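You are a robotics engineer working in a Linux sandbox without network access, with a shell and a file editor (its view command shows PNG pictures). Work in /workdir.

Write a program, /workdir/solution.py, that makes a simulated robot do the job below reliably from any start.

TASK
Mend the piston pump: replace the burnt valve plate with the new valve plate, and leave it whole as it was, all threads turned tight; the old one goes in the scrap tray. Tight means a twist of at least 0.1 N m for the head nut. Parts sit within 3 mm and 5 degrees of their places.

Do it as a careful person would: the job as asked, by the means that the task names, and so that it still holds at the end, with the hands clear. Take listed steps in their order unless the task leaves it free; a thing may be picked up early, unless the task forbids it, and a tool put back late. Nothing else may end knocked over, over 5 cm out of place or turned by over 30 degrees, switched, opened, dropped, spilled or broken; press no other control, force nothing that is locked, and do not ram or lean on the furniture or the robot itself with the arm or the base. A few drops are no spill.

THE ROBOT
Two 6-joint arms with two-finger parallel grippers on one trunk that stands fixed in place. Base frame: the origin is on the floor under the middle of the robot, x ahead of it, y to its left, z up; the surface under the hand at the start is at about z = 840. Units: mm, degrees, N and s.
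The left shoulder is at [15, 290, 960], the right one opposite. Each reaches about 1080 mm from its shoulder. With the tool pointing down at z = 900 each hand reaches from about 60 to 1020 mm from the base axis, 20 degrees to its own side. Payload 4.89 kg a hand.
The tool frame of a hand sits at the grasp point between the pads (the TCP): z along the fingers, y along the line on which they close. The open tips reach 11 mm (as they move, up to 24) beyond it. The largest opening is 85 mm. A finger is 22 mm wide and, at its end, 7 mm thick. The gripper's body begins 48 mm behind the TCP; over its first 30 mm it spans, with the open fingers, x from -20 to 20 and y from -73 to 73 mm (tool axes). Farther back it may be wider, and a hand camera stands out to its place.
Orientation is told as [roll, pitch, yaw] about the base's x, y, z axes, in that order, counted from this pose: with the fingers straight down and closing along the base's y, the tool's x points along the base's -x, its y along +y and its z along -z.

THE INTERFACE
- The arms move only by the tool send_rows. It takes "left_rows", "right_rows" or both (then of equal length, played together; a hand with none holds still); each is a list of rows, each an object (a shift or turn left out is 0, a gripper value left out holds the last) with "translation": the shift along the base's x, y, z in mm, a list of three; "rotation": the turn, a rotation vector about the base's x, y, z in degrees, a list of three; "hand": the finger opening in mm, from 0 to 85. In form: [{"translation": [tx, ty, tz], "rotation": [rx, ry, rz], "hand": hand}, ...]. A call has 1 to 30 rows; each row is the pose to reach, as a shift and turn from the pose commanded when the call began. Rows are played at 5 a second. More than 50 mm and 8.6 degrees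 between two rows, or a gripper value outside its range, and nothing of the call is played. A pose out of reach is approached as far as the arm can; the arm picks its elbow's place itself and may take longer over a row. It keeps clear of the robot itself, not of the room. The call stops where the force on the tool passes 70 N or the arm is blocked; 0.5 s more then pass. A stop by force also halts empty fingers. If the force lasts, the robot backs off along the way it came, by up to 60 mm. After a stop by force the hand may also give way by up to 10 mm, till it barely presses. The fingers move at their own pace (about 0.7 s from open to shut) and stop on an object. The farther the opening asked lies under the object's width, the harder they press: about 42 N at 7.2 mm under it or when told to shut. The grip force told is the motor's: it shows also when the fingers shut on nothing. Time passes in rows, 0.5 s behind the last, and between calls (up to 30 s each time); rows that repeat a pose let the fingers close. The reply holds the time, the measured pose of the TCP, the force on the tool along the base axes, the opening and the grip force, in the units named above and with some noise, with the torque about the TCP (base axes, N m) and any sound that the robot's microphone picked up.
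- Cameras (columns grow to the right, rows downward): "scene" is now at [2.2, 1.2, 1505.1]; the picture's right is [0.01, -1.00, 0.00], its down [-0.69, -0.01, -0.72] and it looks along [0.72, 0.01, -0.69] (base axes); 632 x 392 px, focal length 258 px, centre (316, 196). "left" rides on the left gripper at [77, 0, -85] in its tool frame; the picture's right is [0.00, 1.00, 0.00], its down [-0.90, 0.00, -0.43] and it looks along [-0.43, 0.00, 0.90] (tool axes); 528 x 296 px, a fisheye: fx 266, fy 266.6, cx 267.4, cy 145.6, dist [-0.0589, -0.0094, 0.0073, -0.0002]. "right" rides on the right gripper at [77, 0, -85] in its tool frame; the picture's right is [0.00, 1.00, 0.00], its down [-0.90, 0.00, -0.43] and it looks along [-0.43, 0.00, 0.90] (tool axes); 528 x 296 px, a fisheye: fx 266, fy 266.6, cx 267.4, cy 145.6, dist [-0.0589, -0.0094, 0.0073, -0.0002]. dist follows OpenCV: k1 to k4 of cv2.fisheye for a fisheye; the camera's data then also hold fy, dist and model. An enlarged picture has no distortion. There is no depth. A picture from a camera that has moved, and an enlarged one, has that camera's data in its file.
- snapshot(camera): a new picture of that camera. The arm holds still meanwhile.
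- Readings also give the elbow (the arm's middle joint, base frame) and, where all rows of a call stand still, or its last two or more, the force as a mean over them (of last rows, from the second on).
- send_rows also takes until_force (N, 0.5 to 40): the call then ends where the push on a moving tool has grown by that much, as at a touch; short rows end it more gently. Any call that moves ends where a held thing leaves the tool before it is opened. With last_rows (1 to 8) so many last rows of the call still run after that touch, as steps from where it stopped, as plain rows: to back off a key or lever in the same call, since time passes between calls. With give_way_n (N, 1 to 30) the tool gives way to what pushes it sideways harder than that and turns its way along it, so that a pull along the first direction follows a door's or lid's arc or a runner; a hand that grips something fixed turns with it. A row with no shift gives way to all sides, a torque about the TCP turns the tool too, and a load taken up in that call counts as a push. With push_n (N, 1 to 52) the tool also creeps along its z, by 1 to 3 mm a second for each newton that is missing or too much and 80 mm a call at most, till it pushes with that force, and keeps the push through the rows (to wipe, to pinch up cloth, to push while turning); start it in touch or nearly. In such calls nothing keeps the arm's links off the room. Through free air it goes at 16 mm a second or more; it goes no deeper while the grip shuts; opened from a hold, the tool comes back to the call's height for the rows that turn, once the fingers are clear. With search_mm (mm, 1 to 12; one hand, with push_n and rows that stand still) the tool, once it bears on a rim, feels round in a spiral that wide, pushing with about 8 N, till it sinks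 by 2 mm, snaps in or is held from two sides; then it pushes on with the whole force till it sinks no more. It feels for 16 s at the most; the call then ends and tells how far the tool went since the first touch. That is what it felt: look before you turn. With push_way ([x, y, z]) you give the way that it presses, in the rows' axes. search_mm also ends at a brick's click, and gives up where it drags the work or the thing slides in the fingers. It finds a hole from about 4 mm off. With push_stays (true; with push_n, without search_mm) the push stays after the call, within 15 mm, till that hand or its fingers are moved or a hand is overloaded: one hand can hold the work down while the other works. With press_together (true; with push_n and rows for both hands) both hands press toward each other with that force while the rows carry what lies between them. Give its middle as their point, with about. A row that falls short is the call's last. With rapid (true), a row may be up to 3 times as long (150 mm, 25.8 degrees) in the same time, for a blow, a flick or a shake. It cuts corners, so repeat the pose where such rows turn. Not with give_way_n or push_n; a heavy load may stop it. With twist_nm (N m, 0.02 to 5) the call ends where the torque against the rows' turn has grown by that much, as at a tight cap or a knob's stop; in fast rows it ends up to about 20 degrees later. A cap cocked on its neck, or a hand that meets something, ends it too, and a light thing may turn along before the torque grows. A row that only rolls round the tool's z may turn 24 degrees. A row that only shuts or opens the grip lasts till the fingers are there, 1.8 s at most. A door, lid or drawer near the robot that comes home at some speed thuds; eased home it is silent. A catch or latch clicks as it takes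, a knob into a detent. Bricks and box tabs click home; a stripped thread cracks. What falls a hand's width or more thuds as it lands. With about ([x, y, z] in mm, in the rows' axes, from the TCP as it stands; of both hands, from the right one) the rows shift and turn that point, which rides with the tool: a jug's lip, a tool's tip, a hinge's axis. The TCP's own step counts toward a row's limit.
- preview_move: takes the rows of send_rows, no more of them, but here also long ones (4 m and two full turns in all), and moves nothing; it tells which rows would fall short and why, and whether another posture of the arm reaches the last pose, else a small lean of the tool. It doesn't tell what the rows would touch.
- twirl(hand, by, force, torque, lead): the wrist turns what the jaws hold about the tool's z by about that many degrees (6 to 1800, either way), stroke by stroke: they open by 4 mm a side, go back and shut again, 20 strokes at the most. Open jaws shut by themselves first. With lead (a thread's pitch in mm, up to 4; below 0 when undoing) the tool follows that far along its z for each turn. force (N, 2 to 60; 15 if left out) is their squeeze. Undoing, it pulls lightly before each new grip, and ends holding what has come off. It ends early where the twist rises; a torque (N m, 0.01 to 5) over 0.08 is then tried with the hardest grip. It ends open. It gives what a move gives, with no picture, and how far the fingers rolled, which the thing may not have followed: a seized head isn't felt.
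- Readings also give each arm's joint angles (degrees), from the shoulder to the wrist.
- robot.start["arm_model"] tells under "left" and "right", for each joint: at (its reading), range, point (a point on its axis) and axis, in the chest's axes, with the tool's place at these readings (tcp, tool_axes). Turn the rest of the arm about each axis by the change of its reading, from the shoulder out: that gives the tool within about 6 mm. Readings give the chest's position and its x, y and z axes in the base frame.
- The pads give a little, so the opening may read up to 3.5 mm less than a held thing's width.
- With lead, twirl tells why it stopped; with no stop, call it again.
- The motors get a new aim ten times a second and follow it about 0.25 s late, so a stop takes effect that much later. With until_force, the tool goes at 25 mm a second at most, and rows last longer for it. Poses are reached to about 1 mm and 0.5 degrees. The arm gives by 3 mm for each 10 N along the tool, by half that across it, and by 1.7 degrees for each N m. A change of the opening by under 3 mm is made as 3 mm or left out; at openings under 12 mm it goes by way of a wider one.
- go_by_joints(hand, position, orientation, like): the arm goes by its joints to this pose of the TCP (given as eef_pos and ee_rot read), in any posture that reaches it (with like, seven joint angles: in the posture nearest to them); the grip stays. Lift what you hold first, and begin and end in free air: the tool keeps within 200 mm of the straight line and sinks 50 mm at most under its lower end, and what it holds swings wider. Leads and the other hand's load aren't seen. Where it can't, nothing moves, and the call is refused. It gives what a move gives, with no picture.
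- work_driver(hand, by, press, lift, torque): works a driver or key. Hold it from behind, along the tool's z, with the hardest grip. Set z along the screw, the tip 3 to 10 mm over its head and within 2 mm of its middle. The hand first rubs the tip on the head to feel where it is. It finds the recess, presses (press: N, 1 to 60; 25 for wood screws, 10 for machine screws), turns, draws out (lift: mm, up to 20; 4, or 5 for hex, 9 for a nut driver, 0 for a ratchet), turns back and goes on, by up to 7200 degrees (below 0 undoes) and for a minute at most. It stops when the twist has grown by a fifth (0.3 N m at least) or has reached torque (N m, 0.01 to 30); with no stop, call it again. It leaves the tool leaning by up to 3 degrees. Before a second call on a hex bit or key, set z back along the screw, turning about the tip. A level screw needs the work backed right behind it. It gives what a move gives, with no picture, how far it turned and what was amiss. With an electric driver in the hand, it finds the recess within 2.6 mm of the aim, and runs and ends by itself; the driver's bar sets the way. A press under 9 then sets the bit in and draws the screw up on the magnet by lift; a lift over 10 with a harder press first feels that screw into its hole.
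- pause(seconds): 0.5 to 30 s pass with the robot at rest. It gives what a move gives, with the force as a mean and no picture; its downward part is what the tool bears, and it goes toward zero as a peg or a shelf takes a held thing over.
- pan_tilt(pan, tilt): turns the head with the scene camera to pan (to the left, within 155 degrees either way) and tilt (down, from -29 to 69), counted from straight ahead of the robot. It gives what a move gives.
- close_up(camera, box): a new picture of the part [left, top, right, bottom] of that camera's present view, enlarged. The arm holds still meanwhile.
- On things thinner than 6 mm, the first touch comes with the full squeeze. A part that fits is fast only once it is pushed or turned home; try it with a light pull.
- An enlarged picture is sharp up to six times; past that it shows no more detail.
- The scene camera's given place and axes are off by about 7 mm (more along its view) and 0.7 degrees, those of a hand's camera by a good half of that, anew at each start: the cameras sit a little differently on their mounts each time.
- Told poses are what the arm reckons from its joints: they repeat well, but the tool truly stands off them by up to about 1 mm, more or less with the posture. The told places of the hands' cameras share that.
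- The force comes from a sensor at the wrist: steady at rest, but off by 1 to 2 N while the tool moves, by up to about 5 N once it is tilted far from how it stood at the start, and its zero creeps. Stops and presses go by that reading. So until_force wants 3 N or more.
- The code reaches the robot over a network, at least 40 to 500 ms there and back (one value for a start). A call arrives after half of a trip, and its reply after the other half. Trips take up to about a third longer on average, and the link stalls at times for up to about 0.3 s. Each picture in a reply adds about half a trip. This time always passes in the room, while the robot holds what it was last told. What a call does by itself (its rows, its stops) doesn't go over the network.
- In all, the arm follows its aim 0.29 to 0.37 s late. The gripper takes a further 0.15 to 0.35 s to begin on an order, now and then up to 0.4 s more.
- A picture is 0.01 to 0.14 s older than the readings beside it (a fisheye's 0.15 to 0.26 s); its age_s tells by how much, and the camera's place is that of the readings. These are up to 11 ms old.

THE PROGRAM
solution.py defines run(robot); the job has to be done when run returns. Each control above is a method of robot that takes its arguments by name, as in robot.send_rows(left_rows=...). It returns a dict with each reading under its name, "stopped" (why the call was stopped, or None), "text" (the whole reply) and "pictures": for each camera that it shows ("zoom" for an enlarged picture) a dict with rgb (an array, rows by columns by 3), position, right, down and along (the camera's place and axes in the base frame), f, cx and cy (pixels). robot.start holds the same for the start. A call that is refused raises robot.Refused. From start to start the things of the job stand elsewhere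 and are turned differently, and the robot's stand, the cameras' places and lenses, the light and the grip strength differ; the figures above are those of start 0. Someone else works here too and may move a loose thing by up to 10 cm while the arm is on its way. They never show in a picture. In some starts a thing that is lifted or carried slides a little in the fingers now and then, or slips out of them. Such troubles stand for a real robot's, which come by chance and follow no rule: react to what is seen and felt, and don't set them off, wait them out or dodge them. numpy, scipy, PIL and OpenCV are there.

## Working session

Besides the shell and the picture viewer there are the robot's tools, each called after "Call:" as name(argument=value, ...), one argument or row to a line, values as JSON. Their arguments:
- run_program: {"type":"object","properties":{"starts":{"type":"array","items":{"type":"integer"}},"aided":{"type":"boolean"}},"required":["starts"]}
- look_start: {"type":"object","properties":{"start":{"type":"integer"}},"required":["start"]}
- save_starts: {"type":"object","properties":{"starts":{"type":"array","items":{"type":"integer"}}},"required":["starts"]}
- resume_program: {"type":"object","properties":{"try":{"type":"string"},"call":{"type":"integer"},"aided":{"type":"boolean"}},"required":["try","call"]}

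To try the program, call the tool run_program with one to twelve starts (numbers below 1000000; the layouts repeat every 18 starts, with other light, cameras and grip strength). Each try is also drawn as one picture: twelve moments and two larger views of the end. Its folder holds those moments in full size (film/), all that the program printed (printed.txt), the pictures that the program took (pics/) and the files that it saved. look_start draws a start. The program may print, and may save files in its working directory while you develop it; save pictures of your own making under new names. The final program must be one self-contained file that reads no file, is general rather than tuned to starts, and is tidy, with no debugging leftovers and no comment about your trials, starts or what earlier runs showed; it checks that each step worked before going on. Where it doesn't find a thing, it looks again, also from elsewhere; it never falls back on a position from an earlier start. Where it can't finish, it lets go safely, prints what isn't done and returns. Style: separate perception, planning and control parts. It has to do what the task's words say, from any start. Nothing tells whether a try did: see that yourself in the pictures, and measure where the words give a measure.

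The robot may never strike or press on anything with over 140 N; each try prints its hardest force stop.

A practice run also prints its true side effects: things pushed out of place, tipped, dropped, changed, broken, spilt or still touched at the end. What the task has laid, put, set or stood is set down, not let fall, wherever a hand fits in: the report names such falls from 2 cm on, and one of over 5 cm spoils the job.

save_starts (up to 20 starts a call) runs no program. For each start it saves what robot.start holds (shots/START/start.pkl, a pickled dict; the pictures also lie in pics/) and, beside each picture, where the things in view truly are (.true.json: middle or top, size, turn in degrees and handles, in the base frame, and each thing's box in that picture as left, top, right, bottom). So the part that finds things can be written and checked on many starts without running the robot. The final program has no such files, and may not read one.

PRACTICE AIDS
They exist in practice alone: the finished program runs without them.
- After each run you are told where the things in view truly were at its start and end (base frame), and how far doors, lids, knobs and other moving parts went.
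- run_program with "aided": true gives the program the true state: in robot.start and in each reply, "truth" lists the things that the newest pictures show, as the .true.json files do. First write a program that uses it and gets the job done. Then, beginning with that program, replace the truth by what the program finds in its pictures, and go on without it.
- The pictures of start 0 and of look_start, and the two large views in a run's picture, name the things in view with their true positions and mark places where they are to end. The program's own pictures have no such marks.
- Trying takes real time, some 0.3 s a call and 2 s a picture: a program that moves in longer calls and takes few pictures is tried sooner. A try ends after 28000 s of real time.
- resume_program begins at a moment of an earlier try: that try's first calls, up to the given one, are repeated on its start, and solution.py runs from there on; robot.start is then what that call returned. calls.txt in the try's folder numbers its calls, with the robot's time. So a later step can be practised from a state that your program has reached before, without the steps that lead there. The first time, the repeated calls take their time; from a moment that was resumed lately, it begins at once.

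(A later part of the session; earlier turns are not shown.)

```bash
cd /workdir && cat src/b_perception.py
```

```text
# ======================================================================================
# Perception: from pictures to places
# ======================================================================================

NO_FIX = np.zeros(7)


class View:
    """A picture with its camera. `fix` corrects the mount: shift, turn and focal length."""

    def __init__(self, picture, fix=NO_FIX):
        self.picture = picture
        left, _, right = np.linalg.svd(np.array([picture[k] for k in ("right", "down", "along")]).T)
        axes = left @ right
        self.origin = np.asarray(picture["position"], float) + axes @ fix[:3]
        self.axes = axes @ Rotation.from_rotvec(fix[3:6], degrees=True).as_matrix()
        self.focal = (1 + fix[6]) * np.array([picture["f"], picture.get("fy", picture["f"])])
        self.centre = np.array([picture["cx"], picture["cy"]])

    def seen_from(self, place):
        """The same view in the frame of a part at that pose."""
        local, turn = copy(self), rotation(place)
        local.origin, local.axes = (self.origin - place[:3]) @ turn, turn.T @ self.axes
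        return local

    def project(self, points):
        local = (np.asarray(points, float) - self.origin) @ self.axes
        flat = local[..., :2] / np.maximum(local[..., 2:], 1.0)
        if "dist" in self.picture:
            spread = np.linalg.norm(flat, axis=-1, keepdims=True) + 1e-12
            angle = np.arctan(spread)
            flat = flat / spread * angle * np.polyval([*self.picture["dist"][::-1], 1], angle ** 2)
        return flat * self.focal + self.centre

    def on_plane(self, pixels, z):
        """Where the rays of an undistorted picture meet the level z."""
        rays = np.c_[(pixels - self.centre) / self.focal, np.ones(len(pixels))] @ self.axes.T
        return self.origin[:2] + rays[:, :2] * ((z - self.origin[2]) / rays[:, 2:])

    def colours(self, xy, z):
        """The colours seen at a 2-D array of points on the level z."""
        pixels = self.project(np.dstack([xy, np.full(xy.shape[:2], z)])).astype(np.float32)
        rgb = np.asarray(self.picture["rgb"], np.float32)
        return cv2.remap(rgb, pixels[..., 0], pixels[..., 1], cv2.INTER_LINEAR)


class Chart:
    """A square of the level z as if seen from straight above; columns are x, rows are y."""

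    def __init__(self, view, centre, half, z, cell):
        steps = np.arange(-half, half + cell / 2, cell)
        self.cell = cell
        self.xy = np.dstack(np.meshgrid(centre[0] + steps, centre[1] + steps))
        self.rgb = view.colours(self.xy, z)

    def sample(self, layer, xy):
        cells = ((xy - self.xy[0, 0]) / self.cell).reshape(len(xy), -1, 2).astype(np.float32)
        found = cv2.remap(layer.astype(np.float32), cells[..., 0], cells[..., 1], cv2.INTER_LINEAR)
        return found.reshape(xy.shape[:-1])

    def tinted(self, tint):
        """Mask of the cells that have one of the bench's colours, in light or shade."""
        red, green, blue = cv2.split(cv2.GaussianBlur(self.rgb, (0, 0), 0.8) + 3)
        if tint == "green":
            return (green > 1.3 * red) & (green > 1.07 * blue)
        if tint == "red":
            return (red > 1.7 * green) & (red > 1.7 * blue)
        if tint == "blue":
            return (blue > 1.6 * red) & (blue > 1.15 * green)
        return (red > 1.22 * blue) & (green > 1.1 * blue) & (red > 0.98 * green) & (red < 1.6 * green)

    def blobs(self, mask):
        """The connected pieces of a mask, the largest first."""
        count, labels, stats, _ = cv2.connectedComponentsWithStats(mask.astype(np.uint8))
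        order = sorted(range(1, count), key=lambda i: -stats[i, cv2.CC_STAT_AREA])
        return [labels == i for i in order[:40]]

    def room(self, mask):
        """For each cell, the distance to the nearest cell outside the mask."""
        return self.cell * cv2.distanceTransform(mask.astype(np.uint8), cv2.DIST_L2, 5)

    def roundness(self, radius):
        """For each cell, how much of a circle round it is lined by edges (up to 1)."""
        smooth = cv2.GaussianBlur(np.log(self.rgb + 25), (0, 0), 1.2)
        along_x = cv2.Sobel(smooth, cv2.CV_32F, 1, 0) / 8
        along_y = cv2.Sobel(smooth, cv2.CV_32F, 0, 1) / 8
        strength = (along_x ** 2 + along_y ** 2).sum(2) + 0.04 ** 2
        doubled = (along_x ** 2 - along_y ** 2).sum(2), 2 * (along_x * along_y).sum(2)
        size = int(radius / self.cell) + 3
        rows, columns = np.mgrid[-size:size + 1, -size:size + 1]
        ring = np.exp(-(np.hypot(rows, columns) - radius / self.cell) ** 2)
        ring, twice = ring / ring.sum(), 2 * np.arctan2(rows, columns)
        return sum(cv2.filter2D(layer / strength, -1, ring * wave(twice), borderType=cv2.BORDER_CONSTANT)
                   for layer, wave in zip(doubled, (np.cos, np.sin)))


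def in_square(xy, centre, angle, side):
    return np.abs(turned(xy - centre, -angle)).max(-1) < side / 2


def find_pump(view):
    """Rough place of the pump in a scene picture: the square blue base on the green mat."""
    chart = Chart(view, (700, 0), 900, BENCH + 8, 5.0)
    blue, green = (chart.tinted(tint).astype(np.float32) for tint in ("blue", "green"))
    steps = chart.cell * np.arange(-32, 33)
    window = np.dstack(np.meshgrid(steps, steps))

    def share(layer, area):
        return cv2.filter2D(layer, -1, area / area.sum(), borderType=cv2.BORDER_CONSTANT)

    score = np.zeros(blue.shape)
    for angle in range(0, 90, 9):
        base = in_square(window, 0, angle, BASE_SIDE)
        margin = in_square(window, 0, angle, BASE_SIDE + 50) & ~base
        score = np.maximum(score, np.minimum(share(blue - green, base), share(green - blue, margin)))
    if score.max() < 0.08:
        return None
    best = chart.xy.reshape(-1, 2)[score.argmax()]
    return chart.xy[(score > 0.85 * score.max()) & (distance(chart.xy, best) < 60)].mean(0)


def find_tray(view, near, within):
    """Middle and angle of the red tray, and whether all of it is in view."""
    chart = Chart(view, near, within + TRAY_SIDE, BENCH + TRAY_RIM - 8, 3.0)
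    for piece in chart.blobs(chart.tinted("red"))[:1]:
        if piece.sum() * chart.cell ** 2 > 0.1 * TRAY_SIDE ** 2:
            middle, size, angle = cv2.minAreaRect(chart.xy[piece].astype(np.float32))
            return np.array(middle), angle, bool(np.abs(np.array(size) - TRAY_SIDE).max() < 16)
    return None


def bare_bench(view, near):
    """A chart of the bench with the masks of bare mat and of bare mat or wood."""
    chart = Chart(view, near, 640, BENCH, 5.0)
    mat = chart.tinted("green")
    bare = cv2.morphologyEx((mat | chart.tinted("wood")).astype(np.uint8), cv2.MORPH_CLOSE, np.ones((4, 4))) > 0
    pale = (chart.rgb.min(2) > 150) & (chart.rgb[..., 0] > 1.03 * chart.rgb[..., 2])
    glare = pale & (chart.room(bare | pale) > 30)       # paper is pale too, but has print close by
    return chart, cv2.morphologyEx(mat.astype(np.uint8), cv2.MORPH_OPEN, np.ones((3, 3))) > 0, bare | glare


def find_discs(view, kind, near, foot, within, count=1):
    """The likeliest middles of a round part near a place, as (likeness, place)."""
    _, _, z, radius = kind.circles[0]
    chart = Chart(view, near, within + radius + 8, foot + z, 1.0 if within < 60 else 1.5)
    score = chart.roundness(radius) * (distance(chart.xy, near) <= within)
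    found = []
    while len(found) < count and score.max() > 0.22:
        found.append((score.max(), chart.xy.reshape(-1, 2)[score.argmax()]))
        score = score * (distance(chart.xy, found[-1][1]) > radius)
    return found


def find_fallen(view, kind, near, bench, within):
    """Rough poses of a round part that may lie on the bench or on something else, the likeliest first."""
    found = [(score - rise / 1000, pose(xy, bench + rise, 0)) for rise in np.arange(2, PUMP_TOP + 6, 13)
             for score, xy in find_discs(view, kind, near, bench + rise, within, count=3)]
    spots, sights = [], []
    for _, spot in sorted(found, key=lambda item: -item[0]):
        sight = view.project(kind.rim(spot))
        if all(distance(sight, other) > 12 for other in sights):
            spots.append(spot)
            sights.append(sight)
    return spots


def head_angle(view, xy, foot):
    """The head's angle, from its red and blue caps."""
    chart = Chart(view, xy, 30, foot + HEAD.height, 0.5)
    red, _, blue = cv2.split(chart.rgb + 10)
    redness = cv2.blur((red - blue) / (red + blue), (15, 15))
    angles = np.arange(360.0)
    arms = CAP_OFFSET * heading(angles + 90)
    score = np.minimum(chart.sample(redness, xy - arms), -chart.sample(redness, xy + arms))
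    if score.max() < 0.06:
        return None
    return bearing(heading(angles[score > 0.7 * score.max()]).sum(0))


def plate_angle(view, xy, foot):
    """A valve plate's angle, from the uneven ring of its holes."""
    _, _, z, radius = HOLES[0]
    chart = Chart(view, xy, 56, foot + z, 0.5)
    holes = cv2.dilate(chart.roundness(radius), np.ones((3, 3)))
    angles = np.arange(0.0, 360.0, 0.5)
    score = np.mean([chart.sample(holes, xy + STUD_CIRCLE * heading(angles + a)) for a in STUD_ANGLES], 0)
    best = angles[score.argmax()]
    rival = score[np.abs(wrap(angles - best)) > 20].max()
    return best if score.max() > max(0.3, rival + 0.06) else None


def spoke_count(radius):
    return 90 if radius > 20 else 24


def edge_pixels(view, kind, place, span):
    """For each circle of a part at that pose: the pixels of the edges near it."""
    view, found = view.seen_from(place), []
    for x, y, z, radius in kind.circles:
        reach = min(span, radius / 2)
        offsets = np.arange(-reach - 0.4, reach + 0.45, 0.1)
        spokes = heading(np.linspace(0, 360, spoke_count(radius), endpoint=False))
        xy = (x, y) + spokes[:, None] * (radius + offsets)[:, None]
        colours = cv2.GaussianBlur(view.colours(xy, z), (9, 1), 2.0)
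        change = np.linalg.norm(colours[:, 8:] - colours[:, :-8], axis=2)
        edges = xy[np.arange(len(xy)), change.argmax(1) + 4][change.max(1) > 10]
        found.append(view.project(np.c_[edges, np.full(len(edges), z)]))
    return found


def edge_errors(view, kind, place, pixels):
    """How far each edge lies from its circle, circle by circle."""
    view = view.seen_from(place)
    return [distance(view.on_plane(edges, z), (x, y)) - radius for (x, y, z, radius), edges in zip(kind.circles, pixels)]


def support(view, kind, place, slack=0.6):
    """For each circle of a part at that pose: the share of it along which an edge is seen."""
    errors = edge_errors(view, kind, place, edge_pixels(view, kind, place, 0.9 + slack))
    return np.array([(np.abs(own) < slack).sum() / spoke_count(circle[3]) for own, circle in zip(errors, kind.circles)])


def measure_disc(view, kind, guess, within, slack=0.6, askew=False):
    """Pose of a head, plate or baffle near a guess, in an enlarged picture, or None.

    Unless it may lie askew, it is taken to have the guessed level and lean.
    """
    def errors(change):
        return np.concatenate([*edge_errors(view, kind, place + change @ freedom, pixels), change / 100])

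    local, freedom = view.seen_from(guess), np.eye(6 if askew else 4, 6)
    found = find_discs(local, kind, (0, 0), 0, within)
    if not found:
        return None
    xy = found[0][1]
    angle = 0 if kind is BAFFLE else (head_angle if kind is HEAD else plate_angle)(local, xy, 0)
    if angle is None:
        return None
    place = guess + np.r_[rotation(guess) @ [*xy, 0], angle, 0, 0]
    for span in (2.5 + slack, 1.5 + slack, 0.9 + slack):
        pixels = edge_pixels(view, kind, place, span)
        if len(pixels[0]) < 30:
            return None
        place = place + least_squares(errors, np.zeros(len(freedom)), loss="cauchy", f_scale=slack / 2).x @ freedom
    shares, sight = support(view, kind, place, slack), kind.rim(place) - view.origin
    if askew:
        return place if shares.mean() > 0.6 else None
    if shares[0] < 0.4 or abs(place[2] - guess[2]) > 12 * slack:
        return None
    return place + np.r_[sight * (guess[2] - place[2]) / sight[2], 0, 0, 0]


def measure_fallen(view, kind, guess, within):
    """As measure_disc, for a part that may lie askew or a little higher or lower than guessed."""
    def likeness(one):
        found = find_discs(view.seen_from(one), kind, (0, 0), 0, within)
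        return found[0][0] - 0.004 * np.hypot(*one[4:]) if found else 0

    leans = (-18, -9, 0, 9, 18)
    guesses = [guess + (0, 0, rise, 0, *lean) for rise in (-8, 0, 8) for lean in product(leans, leans)]
    places = (measure_disc(view, kind, one, within, askew=True) for one in sorted(guesses, key=likeness)[:-5:-1])
    return next((place for place in places if place is not None), None)


def calibrate(pictures, places, foot, known=None):
    """A hand camera's mount and the head's pose, from views all round the head.

    With the head's pose known, one view will do. Returns fix, pose and how far the views disagree.
    """
    places = [at_height(own, foot) for own in places]
    place = pose(np.mean(places, 0), foot, bearing(heading(np.array(places)[:, 3]).sum(0))) if known is None else known
    fix, freedom = NO_FIX, np.eye(6)[[0, 1, 3] if known is None else []]

    def errors(values):
        rows = [edge_errors(View(picture, values[:7]), HEAD, place + values[7:] @ freedom, edges)
                for picture, edges in zip(pictures, pixels)]
        doubts = values[:7] / [10, 10, 10, 1, 1, 1, 0.002]
        return np.concatenate([*(circle for row in rows for circle in row), doubts])

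    for span in (4.0, 2.0, 1.5):
        pixels = [edge_pixels(View(picture, fix), HEAD, own, span) for picture, own in zip(pictures, places)]
        solved = least_squares(errors, np.r_[fix, np.zeros(len(freedom))], loss="soft_l1", f_scale=span / 10).x
        fix, place = solved[:7], place + solved[7:] @ freedom
        places = [place] * len(pictures)
    checks = [measure_disc(View(picture, fix), HEAD, place, 6) for picture in pictures]
    return fix, place, np.median([np.inf if own is None else distance(own, place) for own in checks])


def blackness(chart):
    """Two layers from -1 to 1: where a small thing is black, and where it is black or gleams grey."""
    def ground(layer):
        smooth = cv2.GaussianBlur(layer, (0, 0), 1 / chart.cell)
        return cv2.morphologyEx(smooth, cv2.MORPH_CLOSE, np.ones((int(35 / chart.cell),) * 2))

    level, colour = chart.rgb.max(2) + 1, np.ptp(chart.rgb, axis=2)
    black = (0.45 - level / ground(level)) / 0.12
    grey = np.minimum((0.4 * ground(colour) - 4 - colour) / 6, (170 - level) / 20)
    return np.clip([black, np.maximum(black, grey)], -1, 1)


def find_nuts(view, near, foot, within):
    """Rough places of the nut-sized black spots near a place, the nearest first."""
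    chart = Chart(view, near, within + 30, foot + NUT.height / 2, 1.0)
    black, dark = blackness(chart) > 0
    pieces = chart.blobs(cv2.morphologyEx(dark.astype(np.uint8), cv2.MORPH_OPEN, np.ones((5, 5))))
    spots = [chart.xy[piece] for piece in pieces if 130 < piece.sum() < 620 and black[piece].mean() > 0.4]
    places = [spot.mean(0) for spot in spots if distance(spot, spot.mean(0)).max() < 20]
    return sorted((xy for xy in places if distance(xy, near) <= within), key=lambda xy: distance(xy, near))


def nut_solids(angle):
    """Corners of the flange and of the hexagon of an upright nut, from the middle of its foot."""
    flange = NUT.radius * heading(np.arange(0, 360, 15))
    hexagon = 7.5 * heading(angle + np.arange(0, 360, 60))
    return [np.vstack([np.c_[ring, np.full(len(ring), z)] for z in levels])
            for ring, levels in ((flange, (0, 2.5)), (hexagon, (2.5, NUT.height)))]


def measure_nut(view, near, foot):
    """Pose of an upright nut from its outline, or None."""
    chart = Chart(view, near, 26, foot, 0.2)
    black = blackness(chart)[1]

    def outline(place):
        drawn = np.zeros(black.shape, np.uint8)
        for corners in nut_solids(place[2]):
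            rays = corners + [*place[:2], foot] - view.origin
            xy = view.origin[:2] + rays[:, :2] * (foot - view.origin[2]) / rays[:, 2:]
            cells = np.round(16 * (xy - chart.xy[0, 0]) / chart.cell).astype(np.int32)
            cv2.fillConvexPoly(drawn, cv2.convexHull(cells), 255, cv2.LINE_AA, 4)
        return drawn / 255

    def refine(start):
        simplex = start + np.vstack([np.zeros(3), np.diag([1.5, 1.5, 12])])
        return minimize(lambda place: -(outline(place) * black).sum(), start, method="Nelder-Mead",
                        options={"initial_simplex": simplex, "xatol": 0.05, "fatol": 5})

    place = min((refine(np.r_[near, angle]) for angle in (0, 20, 40)), key=lambda result: result.fun).x
    inside = outline(place) > 0.5
    dark = (black > 0) & (chart.room(~inside) < 4)
    return pose(place, foot, place[2]) if (inside & dark).sum() > 0.8 * (inside | dark).sum() else None
```

```bash
cd /workdir && cat src/c_planning.py src/d_control.py
```

```text
# ======================================================================================
# Planning: reach, clearance, grasps and places to lay things
# ======================================================================================

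UPPER_ARM, FOREARM, WRIST_SIDE, WRIST_BACK, WRIST_UP = 425.0, 392.0, 134.0, 100.0, 242.0
HOVER = 68.0            # a load lifted by this much passes over any loose part

# The open hand with its camera as balls (x, y, z, radius) in the tool frame.
HAND_BALLS = np.array([(0, side * 42, -22, 22) for side in (-1, 1)]
                      + [(0, side * 48, -60, 26) for side in (-1, 1)]
                      + [(0, 0, -z, 44) for z in range(90, 250, 30)]
                      + [(77, 0, -88, 31), (48, 0, -100, 30)], float)


def hand_balls(where):
    return np.c_[where[:3] + HAND_BALLS[:, :3] @ tool_axes(where).T, HAND_BALLS[:, 3]]


def cylinder_clearance(balls, xy, radius, top):
    aside, above = np.maximum(distance(balls, xy) - radius, 0), np.maximum(balls[:, 2] - top, 0)
    return (np.hypot(aside, above) - balls[:, 3]).min()


def footprint(kind, hand):
    """Circles (x, y, radius) to keep free round a part at the origin: its own, and those under a leaning hand."""
    low = [(x, y, radius) for x, y, z, radius in hand_balls(hand)[2:] if z - radius < HEAD.height]
    return np.array([(0, 0, kind.room), *low], float)


class Reach:
    """The geometry of one arm, elbow up."""

    def __init__(self, side, start):
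        self.inward = 1.0 if side == "right" else -1.0
        self.shoulder = np.add(start["chest position"], start["arm_model"][side]["point"][0])

    def azimuth(self, xy):
        away = np.asarray(xy)[:2] - self.shoulder[:2]
        return bearing(away) - self.inward * np.degrees(np.arcsin(min(1, WRIST_SIDE / np.hypot(*away))))

    def yaw_like(self, xy, yaw, step=360.0):
        """Of the yaws a whole number of steps apart, the one nearest to the arm's azimuth."""
        return self.azimuth(xy) + wrap(yaw - self.azimuth(xy), step)

    def wrist(self, where):
        """The three wrist joints, from the hand inward."""
        along = tool_axes(where)[:, 2]
        outer = where[:3] - WRIST_UP * along
        left = np.r_[heading(self.azimuth(outer) + 90), 0]
        forward = np.cross(along, left)
        middle = outer - WRIST_BACK * forward / np.linalg.norm(forward)
        return outer, middle, middle - self.inward * WRIST_SIDE * left

    def reaches(self, where):
        stretch = np.linalg.norm(self.wrist(where)[2] - self.shoulder)
        return 250 < stretch < UPPER_ARM + FOREARM - 6 and abs(where[3] - self.azimuth(where)) <= YAW_RANGE

    def drawn_in(self, where):
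        """The pose, drawn toward the shoulder until the arm reaches it; as it is if that takes too much."""
        poses = (shifted(where, -back * heading(self.azimuth(where))) for back in range(0, 130, 15))
        return next(filter(self.reaches, poses), where)

    def balls(self, where):
        """Hand, wrist and forearm as balls."""
        outer, middle, inner = self.wrist(where)
        span = np.linalg.norm(inner - self.shoulder)
        out = (inner - self.shoulder) / span
        up = np.array([0, 0, 1]) - out[2] * out
        along = (span ** 2 + UPPER_ARM ** 2 - FOREARM ** 2) / (2 * span)
        rise = np.sqrt(max(0, UPPER_ARM ** 2 - along ** 2))
        elbow = self.shoulder + along * out + rise * up / np.linalg.norm(up)
        links = np.vstack([np.linspace(outer, middle, 4), np.linspace(middle, inner, 5),
                           np.linspace(inner, elbow, 12)])
        return np.vstack([hand_balls(where), np.c_[links, np.full(len(links), 45)]])


@dataclass
class Site:
    """The pump's axis and angle, and the height of the bench."""
    xy: np.ndarray
    angle: float
    bench: float
    top: float = PUMP_TOP       # more while a fallen part may lie on the pump

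    def studs(self):
        return [self.xy + STUD_CIRCLE * heading(self.angle + a) for a in STUD_ANGLES]

    def travel_height(self, hold=TIP):
        """Height of the TCP at which fingers or load pass over the pump."""
        return self.bench + self.top + 12 + hold

    def leaflet_clearance(self, balls):
        """Clearance from the wedge right of the pump in which its leaning leaflet may stand."""
        along, across = turned(balls[:, :2] - self.xy, -self.angle).T
        height = balls[:, 2] - self.bench
        gaps = [np.abs(along - 20) - 190, height - 213, 0.82 * (across + 114) + 0.57 * height]
        return (np.max(gaps, 0) - balls[:, 3]).min()


@dataclass
class Approach:
    """The way to a part on the bench: from travel height to a view of it, then to the grip."""
    top: np.ndarray
    hover: np.ndarray
    grip: np.ndarray
    pump: float             # smallest clearances on the way
    leaflet: float
    tilt: float = 0.0
    merit: float = 0.0


def grip_pose(kind, place, yaw, tilt=0.0):
    """The hand on a part at that pose, leaning against it by tilt about the line on which the fingers close."""
    tips = place[:3] + rotation(place)[:, 2] * (kind.hold - TIP + 9 * abs(np.sin(np.radians(tilt))))
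    hand = np.r_[tips, yaw, place[4:] + tilt * heading(yaw - 90)]
    hand[:3] -= TIP * tool_axes(hand)[:, 2]
    return hand


def way_to(reach, site, kind, place, grip):
    """The way down to a grip on a part, drawn in at the top as far as the reach needs; None if blocked."""
    hover = shifted(grip, z=HOVER)
    top = reach.drawn_in(at_height(grip, max(site.travel_height(grip[2] - place[2]), hover[2])))
    if not (reach.reaches(top) and reach.reaches(hover)):
        return None
    slope = np.linspace(hover, top, 5)
    balls = np.vstack([reach.balls(where) for where in (grip, *slope)])
    atop = place[2] > site.bench + PLATE_SEAT
    pump = 30 if atop else cylinder_clearance(balls, site.xy, PUMP_RADIUS, site.bench + PUMP_TOP)
    if distance(top, grip) > 0:
        load = place[:2] + slope[:, :2] - grip[:2]
        pump = min(pump, distance(load, site.xy).min() - PUMP_RADIUS - kind.radius)
    return Approach(top, hover, grip, pump, site.leaflet_clearance(balls)) if pump > 3 else None


def plan_approach(reach, site, part, things, rough):
    """The clearest and most upright way to a part off the pump, or None if there is none.

    `things` are the loose things about, as (xy, radius, top).
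    A rough grip only serves to fetch the part: the hand may lean, and take it by any two flats.
    """
    kind, ways = part.kind, []
    azimuth = reach.azimuth(part.xy)
    for turn in np.arange(0, 360, kind.rough_step if rough else kind.grip_step):
        yaw = reach.yaw_like(part.xy, part.place[3] + kind.grip_yaw + turn)
        on_pump = wrap(site.angle + kind.grip_yaw + turn - reach.azimuth(site.xy))
        if not rough and abs(on_pump) > YAW_RANGE:
            continue
        for tilt in np.arange(-40, 41, 2.5) if rough and abs(yaw - azimuth) < 155 else [0.0]:
            way = way_to(reach, site, kind, part.place, grip_pose(kind, part.place, yaw, tilt))
            if way:
                way.tilt = tilt
                crowding = min(5, *(cylinder_clearance(hand_balls(way.grip), *thing) for thing in things))
                way.merit = (min(way.pump, 30) + 0.5 * min(way.leaflet, 10) + crowding
                             - 0.3 * abs(tilt) - 0.02 * abs(yaw - azimuth))
                ways.append(way)
    return max(ways, key=lambda way: way.merit, default=None)


class Layout:
    """Where on the bench there is room to lay parts, going by a scene picture."""

    def __init__(self, view, pump_seen, site, tray):
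        self.chart, mat, bare = bare_bench(view, pump_seen)
        self.chart.xy += site.xy - pump_seen
        low = in_square(self.chart.xy, site.xy, site.angle, BASE_SIDE + 40)
        low |= in_square(self.chart.xy, *tray, TRAY_SIDE + 50)
        self.site, self.tray, self.eye = site, tray, view.origin
        self.room, self.headroom = self.chart.room(bare), self.chart.room(bare | low)
        self.on_mat, self.off_mat = self.chart.room(mat | low), self.chart.room(~mat)
        self.mat = cv2.convexHull(self.chart.xy[mat & self.chart.blobs(mat | low)[0]].astype(np.float32))

    def level(self, xy):
        """Height of the surface at a place."""
        site = self.site
        if in_square(xy, site.xy, site.angle, BASE_SIDE):
            return site.bench + BASE_TOP
        if in_square(xy, *self.tray, TRAY_SIDE):
            return site.bench + TRAY_FLOOR
        return site.bench + MAT * (cv2.pointPolygonTest(self.mat, xy.tolist(), False) > 0)

    def clearance(self, xy, z):
        """Free radius round points at the height z: bare bench lies under them or is seen behind them."""
        scale = (self.eye[2] - self.site.bench) / (self.eye[2] - z)
        behind = self.eye[:2] + scale * (xy - self.eye[:2])
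        return np.maximum(self.chart.sample(self.headroom, xy), self.chart.sample(self.headroom, behind) / scale / 1.4)

    def ball_margins(self, xy, balls):
        """For each ball low enough to meet clutter: its clearance when it is shifted by xy."""
        return [self.clearance(xy + ball[:2], ball[2]) - ball[3]
                for ball in balls if ball[2] - ball[3] < self.site.bench + 220]

    def low_road(self, reach, kind, place, way):
        """Poses that take a load from over its place up to travel height, low for as long as there is room."""
        site, road = self.site, [way.hover, way.top]
        balls = [*hand_balls(way.hover), (*place[:2], place[2] + HOVER, kind.radius)]
        for along in np.arange(20, distance(place, site.xy) - 0.71 * BASE_SIDE - kind.radius, 20):
            shift = along * heading(bearing(site.xy - place[:2]))
            nearer = way_to(reach, site, kind, shifted(place, shift), shifted(way.grip, shift))
            if nearer is None or nearer.pump < 15 or np.min(self.ball_margins(shift[None], balls)) < 5:
                break
            road = [way.hover, nearer.hover, nearer.top]
        return road

    def spot(self, kind, reach, hand, picker, taken, lanes):
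        """A free place for a part, or None. A wide margin round it is preferred to a narrow one.

        It is put there by the arm `reach`, whose pose is `hand` with the part at the origin, and
        must be taken up again by the arm `picker`. `taken` lists circles to keep out of,
        `lanes` the places between which and the pump it had better not lie.
        """
        xy, site = self.chart.xy, self.site
        away, stretch = distance(xy, site.xy), distance(xy, picker.shoulder)
        margins = [self.room - kind.room + 10, self.headroom - 65, away - 135, 900 - stretch,
                   np.maximum(self.on_mat, self.off_mat - 10) - kind.radius - 5]
        margins += [distance(xy + own[:2], other) - own[2] - other[2] + 10
                    for own, other in product(footprint(kind, hand), taken)]
        margin = np.min(margins + self.ball_margins(xy, hand_balls(shifted(hand, z=site.bench))), 0)
        cost = away + 20 * np.maximum(25 - margin, 0) + 3 * np.maximum(stretch - 800, 0)
        cost += 400 * ((self.on_mat > 0) != (kind is BAFFLE))     # brass shows best on the mat, steel on wood
        for end in lanes:
            cost += 250 * (np.min([distance(xy, on) for on in np.linspace(site.xy, end, 12)], 0) < 70)
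        for place in xy[margin > 5][np.argsort(cost[margin > 5])]:
            farther = pose(place + 10 * heading(picker.azimuth(place)), site.bench, 0)
            ways = [way_to(reach, site, kind, pose(place, site.bench, 0), shifted(hand, place, site.bench)),
                    way_to(picker, site, kind, farther, grip_pose(kind, farther, picker.azimuth(place)))]
            load = np.linspace(*([*end, site.travel_height(0), 25] for end in (site.xy, place)), 12)
            if all(way and way.pump > 25 for way in ways) and site.leaflet_clearance(load) > 0:
                return place.copy()
        return None


# ======================================================================================
# Control: moving one arm and using its camera
# ======================================================================================

def line(start, end, step=40.0, turn=8.0):
    """Rows (pose, opening) from one pose to another."""
    change = end - start
    count = np.ceil(max(1, np.linalg.norm(change[:3]) / step, np.linalg.norm(change[3:]) / turn))
    return [(where, None) for where in np.linspace(start, end, int(count) + 1)[1:]]


def roll(start, end, turn=23.5):
    """Rows of a quick turn about the upright tool."""
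    return line(start, end, turn=turn)


class Arm:
    """One arm. `aim` is the pose last commanded, `at` the one last measured."""

    def __init__(self, robot, side):
        self.robot, self.side = robot, side
        self.reach = Reach(side, robot.start)
        self._read(robot.start)
        self.aim = self.at.copy()
        self.fix = NO_FIX
        self._first_picture, self._first_pose = robot.start["pictures"][side], self.at

    def _read(self, reply):
        def reading(name):
            return np.asarray(reply[f"{self.side}_{name}"], float)

        self.push, self.twist, self.width = reading("ft_force")[2], reading("torque")[2], reading("width")
        turn = Rotation.from_euler("xyz", reading("ee_rot"), degrees=True)
        up = turn.apply([0, 0, 1])
        lean = np.degrees(np.arccos(min(1, up[2]))) * heading(bearing(up) + 90)
        yaw = bearing((Rotation.from_rotvec([*lean, 0], degrees=True).inv() * turn).apply([1, 0, 0]))
        joints = reading("joint angles")
        wound = self.reach.inward * (joints[0] - joints[6])
        self.at = np.r_[reading("eef_pos"), wound + wrap(yaw - wound), lean]

    def _send(self, rows, guards):
        axes, sent = tool_axes(self.aim), []
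        for where, opening in rows:
            turn = Rotation.from_matrix(tool_axes(where) @ axes.T).as_rotvec(degrees=True)
            sent.append({"translation": (where[:3] - self.aim[:3]).tolist(), "rotation": turn.tolist()})
            if opening is not None:
                sent[-1]["hand"] = float(opening)
        reply = self.robot.send_rows(**{f"{self.side}_rows": sent}, **guards)
        self._read(reply)
        stop = reply["stopped"]
        if not stop:
            self.aim = rows[-1][0].copy()
        elif "until_force" in guards and "row's line" in stop:
            corners = [self.aim] + [where for where, _ in rows]
            way = np.vstack([np.linspace(a, b, 50) for a, b in zip(corners, corners[1:])])
            self.aim = way[np.linalg.norm(way - self.at, axis=1).argmin()]
        else:
            self.aim = self.at.copy()
            if not ("twist_nm" in guards and "torque grew" in stop):
                raise (Lost if "left the tool" in stop else Trouble)(stop)
        return bool(stop)

    def play(self, rows, **guards):
        """Play any number of rows. True if one of the guards ended them early."""
        return any(self._send(rows[i:i + 30], guards) for i in range(0, len(rows), 30))

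    def glide(self, rows):
        """Play rows that end in free air, and see that the hand got there."""
        self.play(rows)
        error = self.at - self.aim
        if np.linalg.norm(error) > 5:
            self.aim = self.at.copy()
            raise Trouble("the hand fell short of its pose")
        self.aim = self.aim + 0.3 * error

    def move(self, *poses, opening=None, step=40.0):
        """Go through poses in free air without cutting corners; the fingers move on the last leg."""
        rows, last = [], self.aim
        for where in poses:
            if where is not poses[-1] and np.linalg.norm(where - last) < 1:
                continue
            upright_turn = abs(where[3] - last[3]) > 8 and np.abs(np.delete(where - last, 3)).max() < 1e-6
            leg = roll(last, where) if upright_turn and np.hypot(*last[4:]) < 0.3 else line(last, where, step)
            if where is poses[-1]:
                leg[0] = (leg[0][0], opening)
            rows += [(last, None)] * (2 if rows else 0) + leg
            last = where
        self.glide(rows)

    def travel(self, target, height, opening=None):
        """Go up to the height, turn, cross over and come down to the target."""
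        up = self.reach.drawn_in(at_height(self.aim, max(height, min(self.aim[2], target[2]))))
        spun = up.copy()
        if np.hypot(*up[4:]) < 0.3:
            spun[3] = np.clip(target[3], *(self.reach.azimuth(up) + np.array([-YAW_RANGE, YAW_RANGE])))
        over = at_height(target, max(height, target[2]))
        legs = [up, spun] if self.aim[2] < height + 20 else [at_height(spun, self.aim[2])]
        self.move(*legs, *([over] if over[2] > target[2] + 1 else []), target, opening=opening)

    def feel(self, *poses, force, step=5.0, opening=None):
        """Go slowly through poses. True if something resisted with that force on the way."""
        rows = [row for a, b in zip((self.aim, *poses), poses) for row in line(a, b, step)]
        return self.play([(rows[0][0], opening), *rows[1:]], until_force=force)

    def fingers(self, opening):
        self.play([(self.aim, opening)])

    def holds(self, kind):
        return -1.5 < self.width - kind.width < 3

    def snapshot(self):
        return View(self.robot.snapshot(camera=self.side)["pictures"][self.side], self.fix)

    def close_up(self, xy, z, radius):
        """An enlarged view of a circle on the level z, or None if it lies outside the picture."""
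        first, turn = self._first_picture, tool_axes(self.at) @ tool_axes(self._first_pose).T
        now = dict(first, **{key: turn @ first[key] for key in ("right", "down", "along")},
                   position=self.at[:3] + turn @ (first["position"] - self._first_pose[:3]))
        ring = xy + radius * heading(np.arange(0, 360, 30))
        pixels = View(now, self.fix).project(np.c_[ring, np.full(len(ring), z)])
        size = np.array(np.shape(first["rgb"])[1::-1])
        middle = (pixels.min(0) + pixels.max(0)) / 2
        if (middle < 0).any() or (middle > size).any():
            return None
        side = int(np.clip(np.ptp(pixels, axis=0).max(), 80, size.min()))
        corner = np.clip(middle - side / 2, 0, size - side).astype(int)
        reply = self.robot.close_up(camera=self.side, box=[*corner.tolist(), *(corner + side).tolist()])
        return View(reply["pictures"]["zoom"], self.fix)
```

```bash
cd /workdir && sed -n 1,330p src/e_job.py
```

```text
# ======================================================================================
# The job
# ======================================================================================

TRIES = 4
TURN_HOLD = 37.0        # TCP over a seated nut's foot: any lower, the turning fingers meet the head's block
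TURN_OPENING = 19.0
SHIFTS = (0, 1.5, -1.5, 3, -3, 4.5, -4.5)       # where a part may have slid to, along the fingers
STROKE = 300.0          # a whole number of flats
FREE_TURNS = 5.85       # a nut runs freely for this many turns before it seats
TIGHT = 0.185           # twist to tighten to ...
TIGHT_ENOUGH = 0.13     # ... and the least that will do where the fingers cannot pass on that much


class Job:
    def __init__(self, robot):
        self.robot = robot
        self.arms = [Arm(robot, side) for side in ("left", "right")]
        self.arm = None         # works on the pump
        self.active = None      # is out over the bench
        self.site = self.layout = self.tray = None
        self.held = None
        self.tilt = 0.0         # of the hand against the held part
        self.nuts = [Part("head nut", NUT) for _ in STUD_ANGLES]
        self.head, self.baffle = Part("head", HEAD), Part("oil baffle", BAFFLE)
        self.burnt, self.new = Part("burnt valve plate", PLATE), Part("new valve plate", PLATE)
        self.parts = [*self.nuts, self.head, self.baffle, self.burnt, self.new]

    # ---- getting about ---------------------------------------------------------------

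    def rest(self, arm):
        """Draw an arm up and back to its own side."""
        xy = arm.reach.shoulder[:2] + [300, -60 * arm.reach.inward]
        if self.active is arm:
            self.back_out(arm)
            arm.travel(pose(xy, 1290, arm.reach.azimuth(xy)), self.site.travel_height() + 40)
            self.active = None
        else:
            arm.move(pose(xy, 1290, arm.aim[3]))

    def use(self, arm):
        if self.active not in (None, arm):
            self.rest(self.active)
        self.active = arm
        return arm

    def back_out(self, arm, hold=TIP):
        """Rise to travel height, drawing in as far as the arm's reach makes needful."""
        if arm.aim[2] < self.site.travel_height(hold) - 1:
            arm.move(arm.reach.drawn_in(at_height(arm.aim, self.site.travel_height(hold))))

    def go(self, target, opening=None):
        """Take the active hand, with what it holds, over everything to a pose."""
        hold = self.held.kind.hold if self.held else TIP
        self.active.travel(target, self.site.travel_height(hold), opening)

    def view_pose(self, xy, z, yaw, beyond=25.0):
        """A pose from which the active hand's camera looks down on a place."""
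        reach = self.active.reach
        poses = [pose(xy + ahead * heading(yaw), z, reach.yaw_like(xy, yaw)) for ahead in np.arange(beyond, -90, -15)]
        return next(filter(reach.reaches, poses), None)

    # ---- finding things --------------------------------------------------------------

    def survey(self):
        """Find pump and tray with the head camera, and choose the arm that works on the pump."""
        for arm in self.arms:
            self.rest(arm)
        for pan in (None, 0, 35, -35, 70, -70):
            if pan is not None:
                self.robot.pan_tilt(pan=pan, tilt=45)
            view = View(self.robot.snapshot(camera="scene")["pictures"]["scene"])
            seen = find_pump(view)
            tray = None if seen is None else find_tray(view, seen, 350)
            if tray is not None:
                break
        else:
            raise Trouble("pump and scrap tray not found")
        # The leaflet stands right of the pump, so the left arm is better where both reach.
        self.arm = min(self.arms, key=lambda arm: distance(arm.reach.shoulder, seen) + 20 * arm.reach.inward)
        self.site = Site(seen, 0.0, BENCH)
        self.measure_pump()
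        self.tray = tray[0] + self.site.xy - seen, tray[1]
        self.layout = Layout(view, seen, self.site, self.tray)
        for part, home in zip(self.parts, self.site.studs() + [self.site.xy] * 4):
            part.home = home
            self.note_mounted(part)

    def seat(self, part):
        return pose(part.home, self.site.bench + part.kind.seat, self.site.angle)

    def note_mounted(self, part):
        part.place, part.on_pump, part.askew = self.seat(part), True, False

    def find_new_plate(self):
        self.new.on_pump = False
        if not self.search(self.new, self.site.xy, 400, beyond=70):
            raise Trouble("the new valve plate not found")

    def head_view(self, yaw, within, aside=0.0):
        """A picture of the head on the pump and the head's pose in it, or None."""
        site, arm = self.site, self.active
        foot = site.bench + HEAD_SEAT
        where = self.view_pose(site.xy + aside * heading(yaw + 90), foot + 108 + within / 2, yaw)
        if where is None:
            return None
        self.go(where, OPEN)
        view = arm.close_up(site.xy, foot + 34, HEAD.radius + within)
        place = view and measure_disc(view, HEAD, pose(site.xy, foot, 0), within, slack=2.5)
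        return None if place is None else (view.picture, place)

    def measure_pump(self):
        """Calibrate the camera on the head, which gives the pump's place; then feel its height."""
        site, arm = self.site, self.use(self.arm)
        azimuth = arm.reach.azimuth(site.xy)
        first = next(filter(None, (self.head_view(azimuth + turn, 55) for turn in (0, -60, 60, -120))), None)
        if first is None:
            raise Trouble("the pump's head not found")
        site.xy = first[1][:2]
        views = []
        for turns in ((-135, -45, -45, 45, 135, 135), (90, 90, 0, -90), (-160, -20, 20, 160)):
            views += filter(None, (self.head_view(azimuth + turn, 18, 40 * (-1) ** index)
                                   for index, turn in enumerate(turns)))
            if len(views) >= 5:
                arm.fix, place, error = calibrate(*zip(*views), site.bench + HEAD_SEAT)
                if error < 1.2:
                    break
        else:
            raise Trouble("the pump's head could not be measured")
        site.xy, site.angle = place[:2], wrap(place[3])
        site.bench = self.feel_head() - NUT_SEAT
        arm.fix, place, _ = calibrate(*zip(*views), site.bench + HEAD_SEAT)
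        site.xy, site.angle = place[:2], wrap(place[3])

    def feel_head(self):
        """Height of the head's top face, felt with the shut fingers between two nuts."""
        site, arm = self.site, self.arm
        yaw = arm.reach.yaw_like(site.xy, site.angle, 180)
        face = pose(site.xy - 36 * heading(yaw), site.bench + NUT_SEAT + TIP, yaw)
        self.go(at_height(face, site.travel_height()), 4)
        arm.move(shifted(face, z=30))
        if not (arm.feel(shifted(face, z=7), force=4) or arm.feel(shifted(face, z=-14), force=4, step=2)):
            raise Trouble("the head is not where it was seen")
        return arm.at[2] - TIP

    def ready_helper(self):
        """Calibrate the other arm's camera on the head. Where that fails, the arm is not used."""
        arm, site = self.use(next(arm for arm in self.arms if arm is not self.arm)), self.site
        for turn in (0, -30, 30):
            found = self.head_view(arm.reach.azimuth(site.xy) + turn, 18)
            if found:
                fix, _, error = calibrate([found[0]], [found[1]], site.bench + HEAD_SEAT, self.seat(self.head))
                if error < 0.6:
                    arm.fix = fix
                    return

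    def measure(self, kind, guess, within, askew=False):
        """The pose of a part near a guess, from a close look; None if it is not there."""
        view = self.active.close_up(guess[:2], guess[2] + kind.height / 2, kind.radius + within + 8)
        if view is None:
            return None
        if kind is not NUT:
            return (measure_fallen if askew else measure_disc)(view, kind, guess, within)
        places = (measure_nut(view, xy, guess[2]) for xy in find_nuts(view, guess[:2], guess[2], within))
        return next((place for place in places if place is not None), None)

    def guesses(self, part, view, near, within):
        """Poses at which a picture may show a part, the likeliest first, and none that another part has."""
        kind, bench = part.kind, self.site.bench
        if kind is NUT:
            spots = [pose(xy, self.layout.level(xy), 0) for xy in find_nuts(view, near, bench, within)]
        else:
            spots = find_fallen(view, kind, near, bench, within)
        others = [other.kind.rim(other.place) for other in self.parts if other is not part]
        apart = max(12, kind.radius / 2)
        return [spot for spot in spots if np.linalg.norm(others - kind.rim(spot), axis=1).min() > apart][:6]

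    def search(self, part, near, within, beyond=-10):
        """Look for a loose part from above, from one side after the other. True if it is found."""
        arm, site = self.use(self.arm), self.site
        for turn in (0, 60, -60, 120, -120, 165):
            where = self.view_pose(near, site.travel_height() + 10, arm.reach.azimuth(near) + turn, beyond)
            if where is None:
                continue
            self.go(where, OPEN)
            for guess in self.guesses(part, arm.snapshot(), near, within):
                place = self.measure(part.kind, guess, 14, askew=True)
                if place is not None:
                    level = self.layout.level(place[:2])
                    part.on_pump, part.askew = False, np.hypot(*place[4:]) > 3.5 or abs(place[2] - level) > 5
                    part.place = place if part.askew else pose(place, level, place[3])
                    return True
        return False

    def is_seated(self, part):
        """Look whether a part sits in its place on the pump."""
        seat, azimuth = self.seat(part), self.active.reach.azimuth(part.home)
        for turn in (0, 70):
            where = self.view_pose(part.home, self.site.travel_height(), azimuth + turn, beyond=10)
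            if where is not None:
                self.go(where, OPEN)
                place = self.measure(part.kind, seat, 6)
                if place is not None and distance(place, seat) < 4:
                    return True
        return False

    def find_again(self, part):
        """Look where a lost part has come to lie: in its seat, on the pump or on the bench."""
        site, below = self.site, self.active.at[:2]
        self.held = None
        site.top = PUMP_TOP + part.kind.height
        self.back_out(self.active)
        if distance(below, part.home) < 100 and self.is_seated(part):
            self.note_mounted(part)
        elif not self.search(part, below, 300) and not part.on_pump:
            raise Trouble(f"the {part.name} not found")
        site.top = max(PUMP_TOP, part.place[2] - site.bench + part.kind.height + 10 * part.askew)

    def look_at_tray(self, arm=None):
        """Note where the tray is now. It is viewed off to one side, where a held plate does not hide it."""
        arm, site = self.use(arm or self.arm), self.site
        for side in site.angle + np.array([0, 0, 90, 180, 45, 135]):
            xy = self.tray[0] + 230 * heading(side)
            where = pose(xy, site.travel_height(PLATE.hold), arm.reach.yaw_like(xy, side + 90, 180))
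            if arm.reach.reaches(where) and site.leaflet_clearance(hand_balls(where)) > 20:
                self.go(where)
                found = find_tray(arm.snapshot(), self.tray[0], 130)
                if found is not None:
                    self.tray = self.layout.tray = found[:2]
                    if found[2]:
                        return
        raise Trouble("the scrap tray not found")

    # ---- taking and laying down ------------------------------------------------------

    def clasp(self, part, rough=False):
        """Shut the fingers on a part. True if its width is right; if not, they open again."""
        arm = self.active
        arm.fingers(0)
        if arm.holds(part.kind) or rough and arm.width > part.kind.width:
            self.held, self.tilt, self.site.top = part, 0.0, PUMP_TOP
        else:
            arm.fingers(part.kind.opening)
        return self.held is part

    def release(self, opening):
        """Open the fingers and draw them up off the part."""
        arm, kind = self.active, self.held.kind
        self.held = None
        arm.glide([(arm.aim, opening)] + line(arm.aim, shifted(arm.aim, z=kind.height + TIP - kind.hold + 12), 15))

    def best_approach(self, part, rough):
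        """The arm and the way with which to take a loose part. Only a square grip may be lacking."""
        things = [(other.xy, other.kind.radius, other.place[2] + other.kind.height)
                  for other in self.parts if other is not part and not other.on_pump]
        things.append((self.tray[0], 0.6 * TRAY_SIDE, self.site.bench + TRAY_RIM))
        options = []
        for arm in self.arms if rough else [self.arm]:
            way = plan_approach(arm.reach, self.site, part, things, rough)
            if way and arm.fix is not NO_FIX:
                options.append((way.merit + 4 * (arm is self.arm), arm, way))
        if rough and not options:
            raise Trouble(f"the {part.name} is out of reach")
        return max(options, key=lambda option: option[0], default=(0, None, None))[1:]

    def pick(self, part, rough=False):
        """Take a loose part, after a close look at it, and lift it clear."""
        kind = part.kind
        for _ in range(2 * TRIES):
            arm, way = self.best_approach(part, rough)
            if not rough and (way is None or part.askew):
                self.bring_near(part)
                continue
            self.use(arm)
            self.go(way.top, OPEN)
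            arm.move(way.hover)
            before, seen = part.place, self.measure(kind, part.place, 14, part.askew)
            if seen is None:
                arm.move(way.top)
                if not self.search(part, part.xy, 200):
                    raise Trouble(f"the {part.name} not found")
                continue
            part.place = seen
            turn = wrap(seen[3] - before[3], kind.rough_step if rough else kind.grip_step)
            if distance(seen, before) < 12 and (abs(turn) < 10 or kind is NUT):
                grip = grip_pose(kind, seen, way.grip[3] + turn, way.tilt)
                if self.reach_down(kind, grip, rough) and self.clasp(part, rough):
                    self.tilt = way.tilt
                    self.lift(part, way, grip)
                    return
                arm.move(shifted(grip, z=HOVER))
            arm.move(way.top)
        raise Trouble(f"the {part.name} could not be picked up")

    def reach_down(self, kind, grip, rough=False):
        """Lower the open fingers round a part. True if nothing was in their way."""
        arm, above = self.active, shifted(grip, z=kind.height + TIP - kind.hold + 10)
        touched = arm.feel(above, grip, force=6, opening=kind.opening + 20 * rough)
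        return not touched or arm.at[2] < grip[2] + (6 if rough else 3.5)

    def lift(self, part, way, grip):
        """Take the part just gripped to travel height, setting it upright if it lay askew."""
        arm = self.active
        road = self.layout.low_road(arm.reach, part.kind, part.place, way)
        arm.move(shifted(grip, z=25), step=10)
        lean = way.tilt * heading(grip[3] - 90)
        arm.move(*(pose(where, where[2], grip[3], lean if where is road[-1] else grip[4:]) for where in road))

    def lay(self, part, hand, place):
        """Set the held part down at that pose. True if it met a surface at about that level."""
        arm, down = self.active, shifted(hand, place[:2], place[2])
        way = way_to(arm.reach, self.site, part.kind, place, down)
        if way is None:
            return False
        road = self.layout.low_road(arm.reach, part.kind, place, way)[::-1]
        self.go(road[0])
        arm.move(*road[1:], shifted(down, z=36))
        borne = arm.feel(shifted(down, z=-12), force=4) and arm.at[2] < down[2] + 15
        if borne:
            part.place, part.askew = place, False
            self.release(min(arm.width + 22, OPEN))
        arm.move(way.hover, way.top)
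        return borne

    def holding_pose(self, arm, kind, yaw=0.0, tilt=0.0):
        """The hand on a part that stands at the origin. An upright hand is unwound, a leaning one keeps its yaw."""
        return grip_pose(kind, np.zeros(6), yaw if tilt else arm.reach.azimuth(self.site.xy), tilt)

    def free_spot(self, part, arm, hand, avoid=(), briefly=False):
        """A free place on the bench for a part. One that stays there keeps off the places and ways of others."""
```

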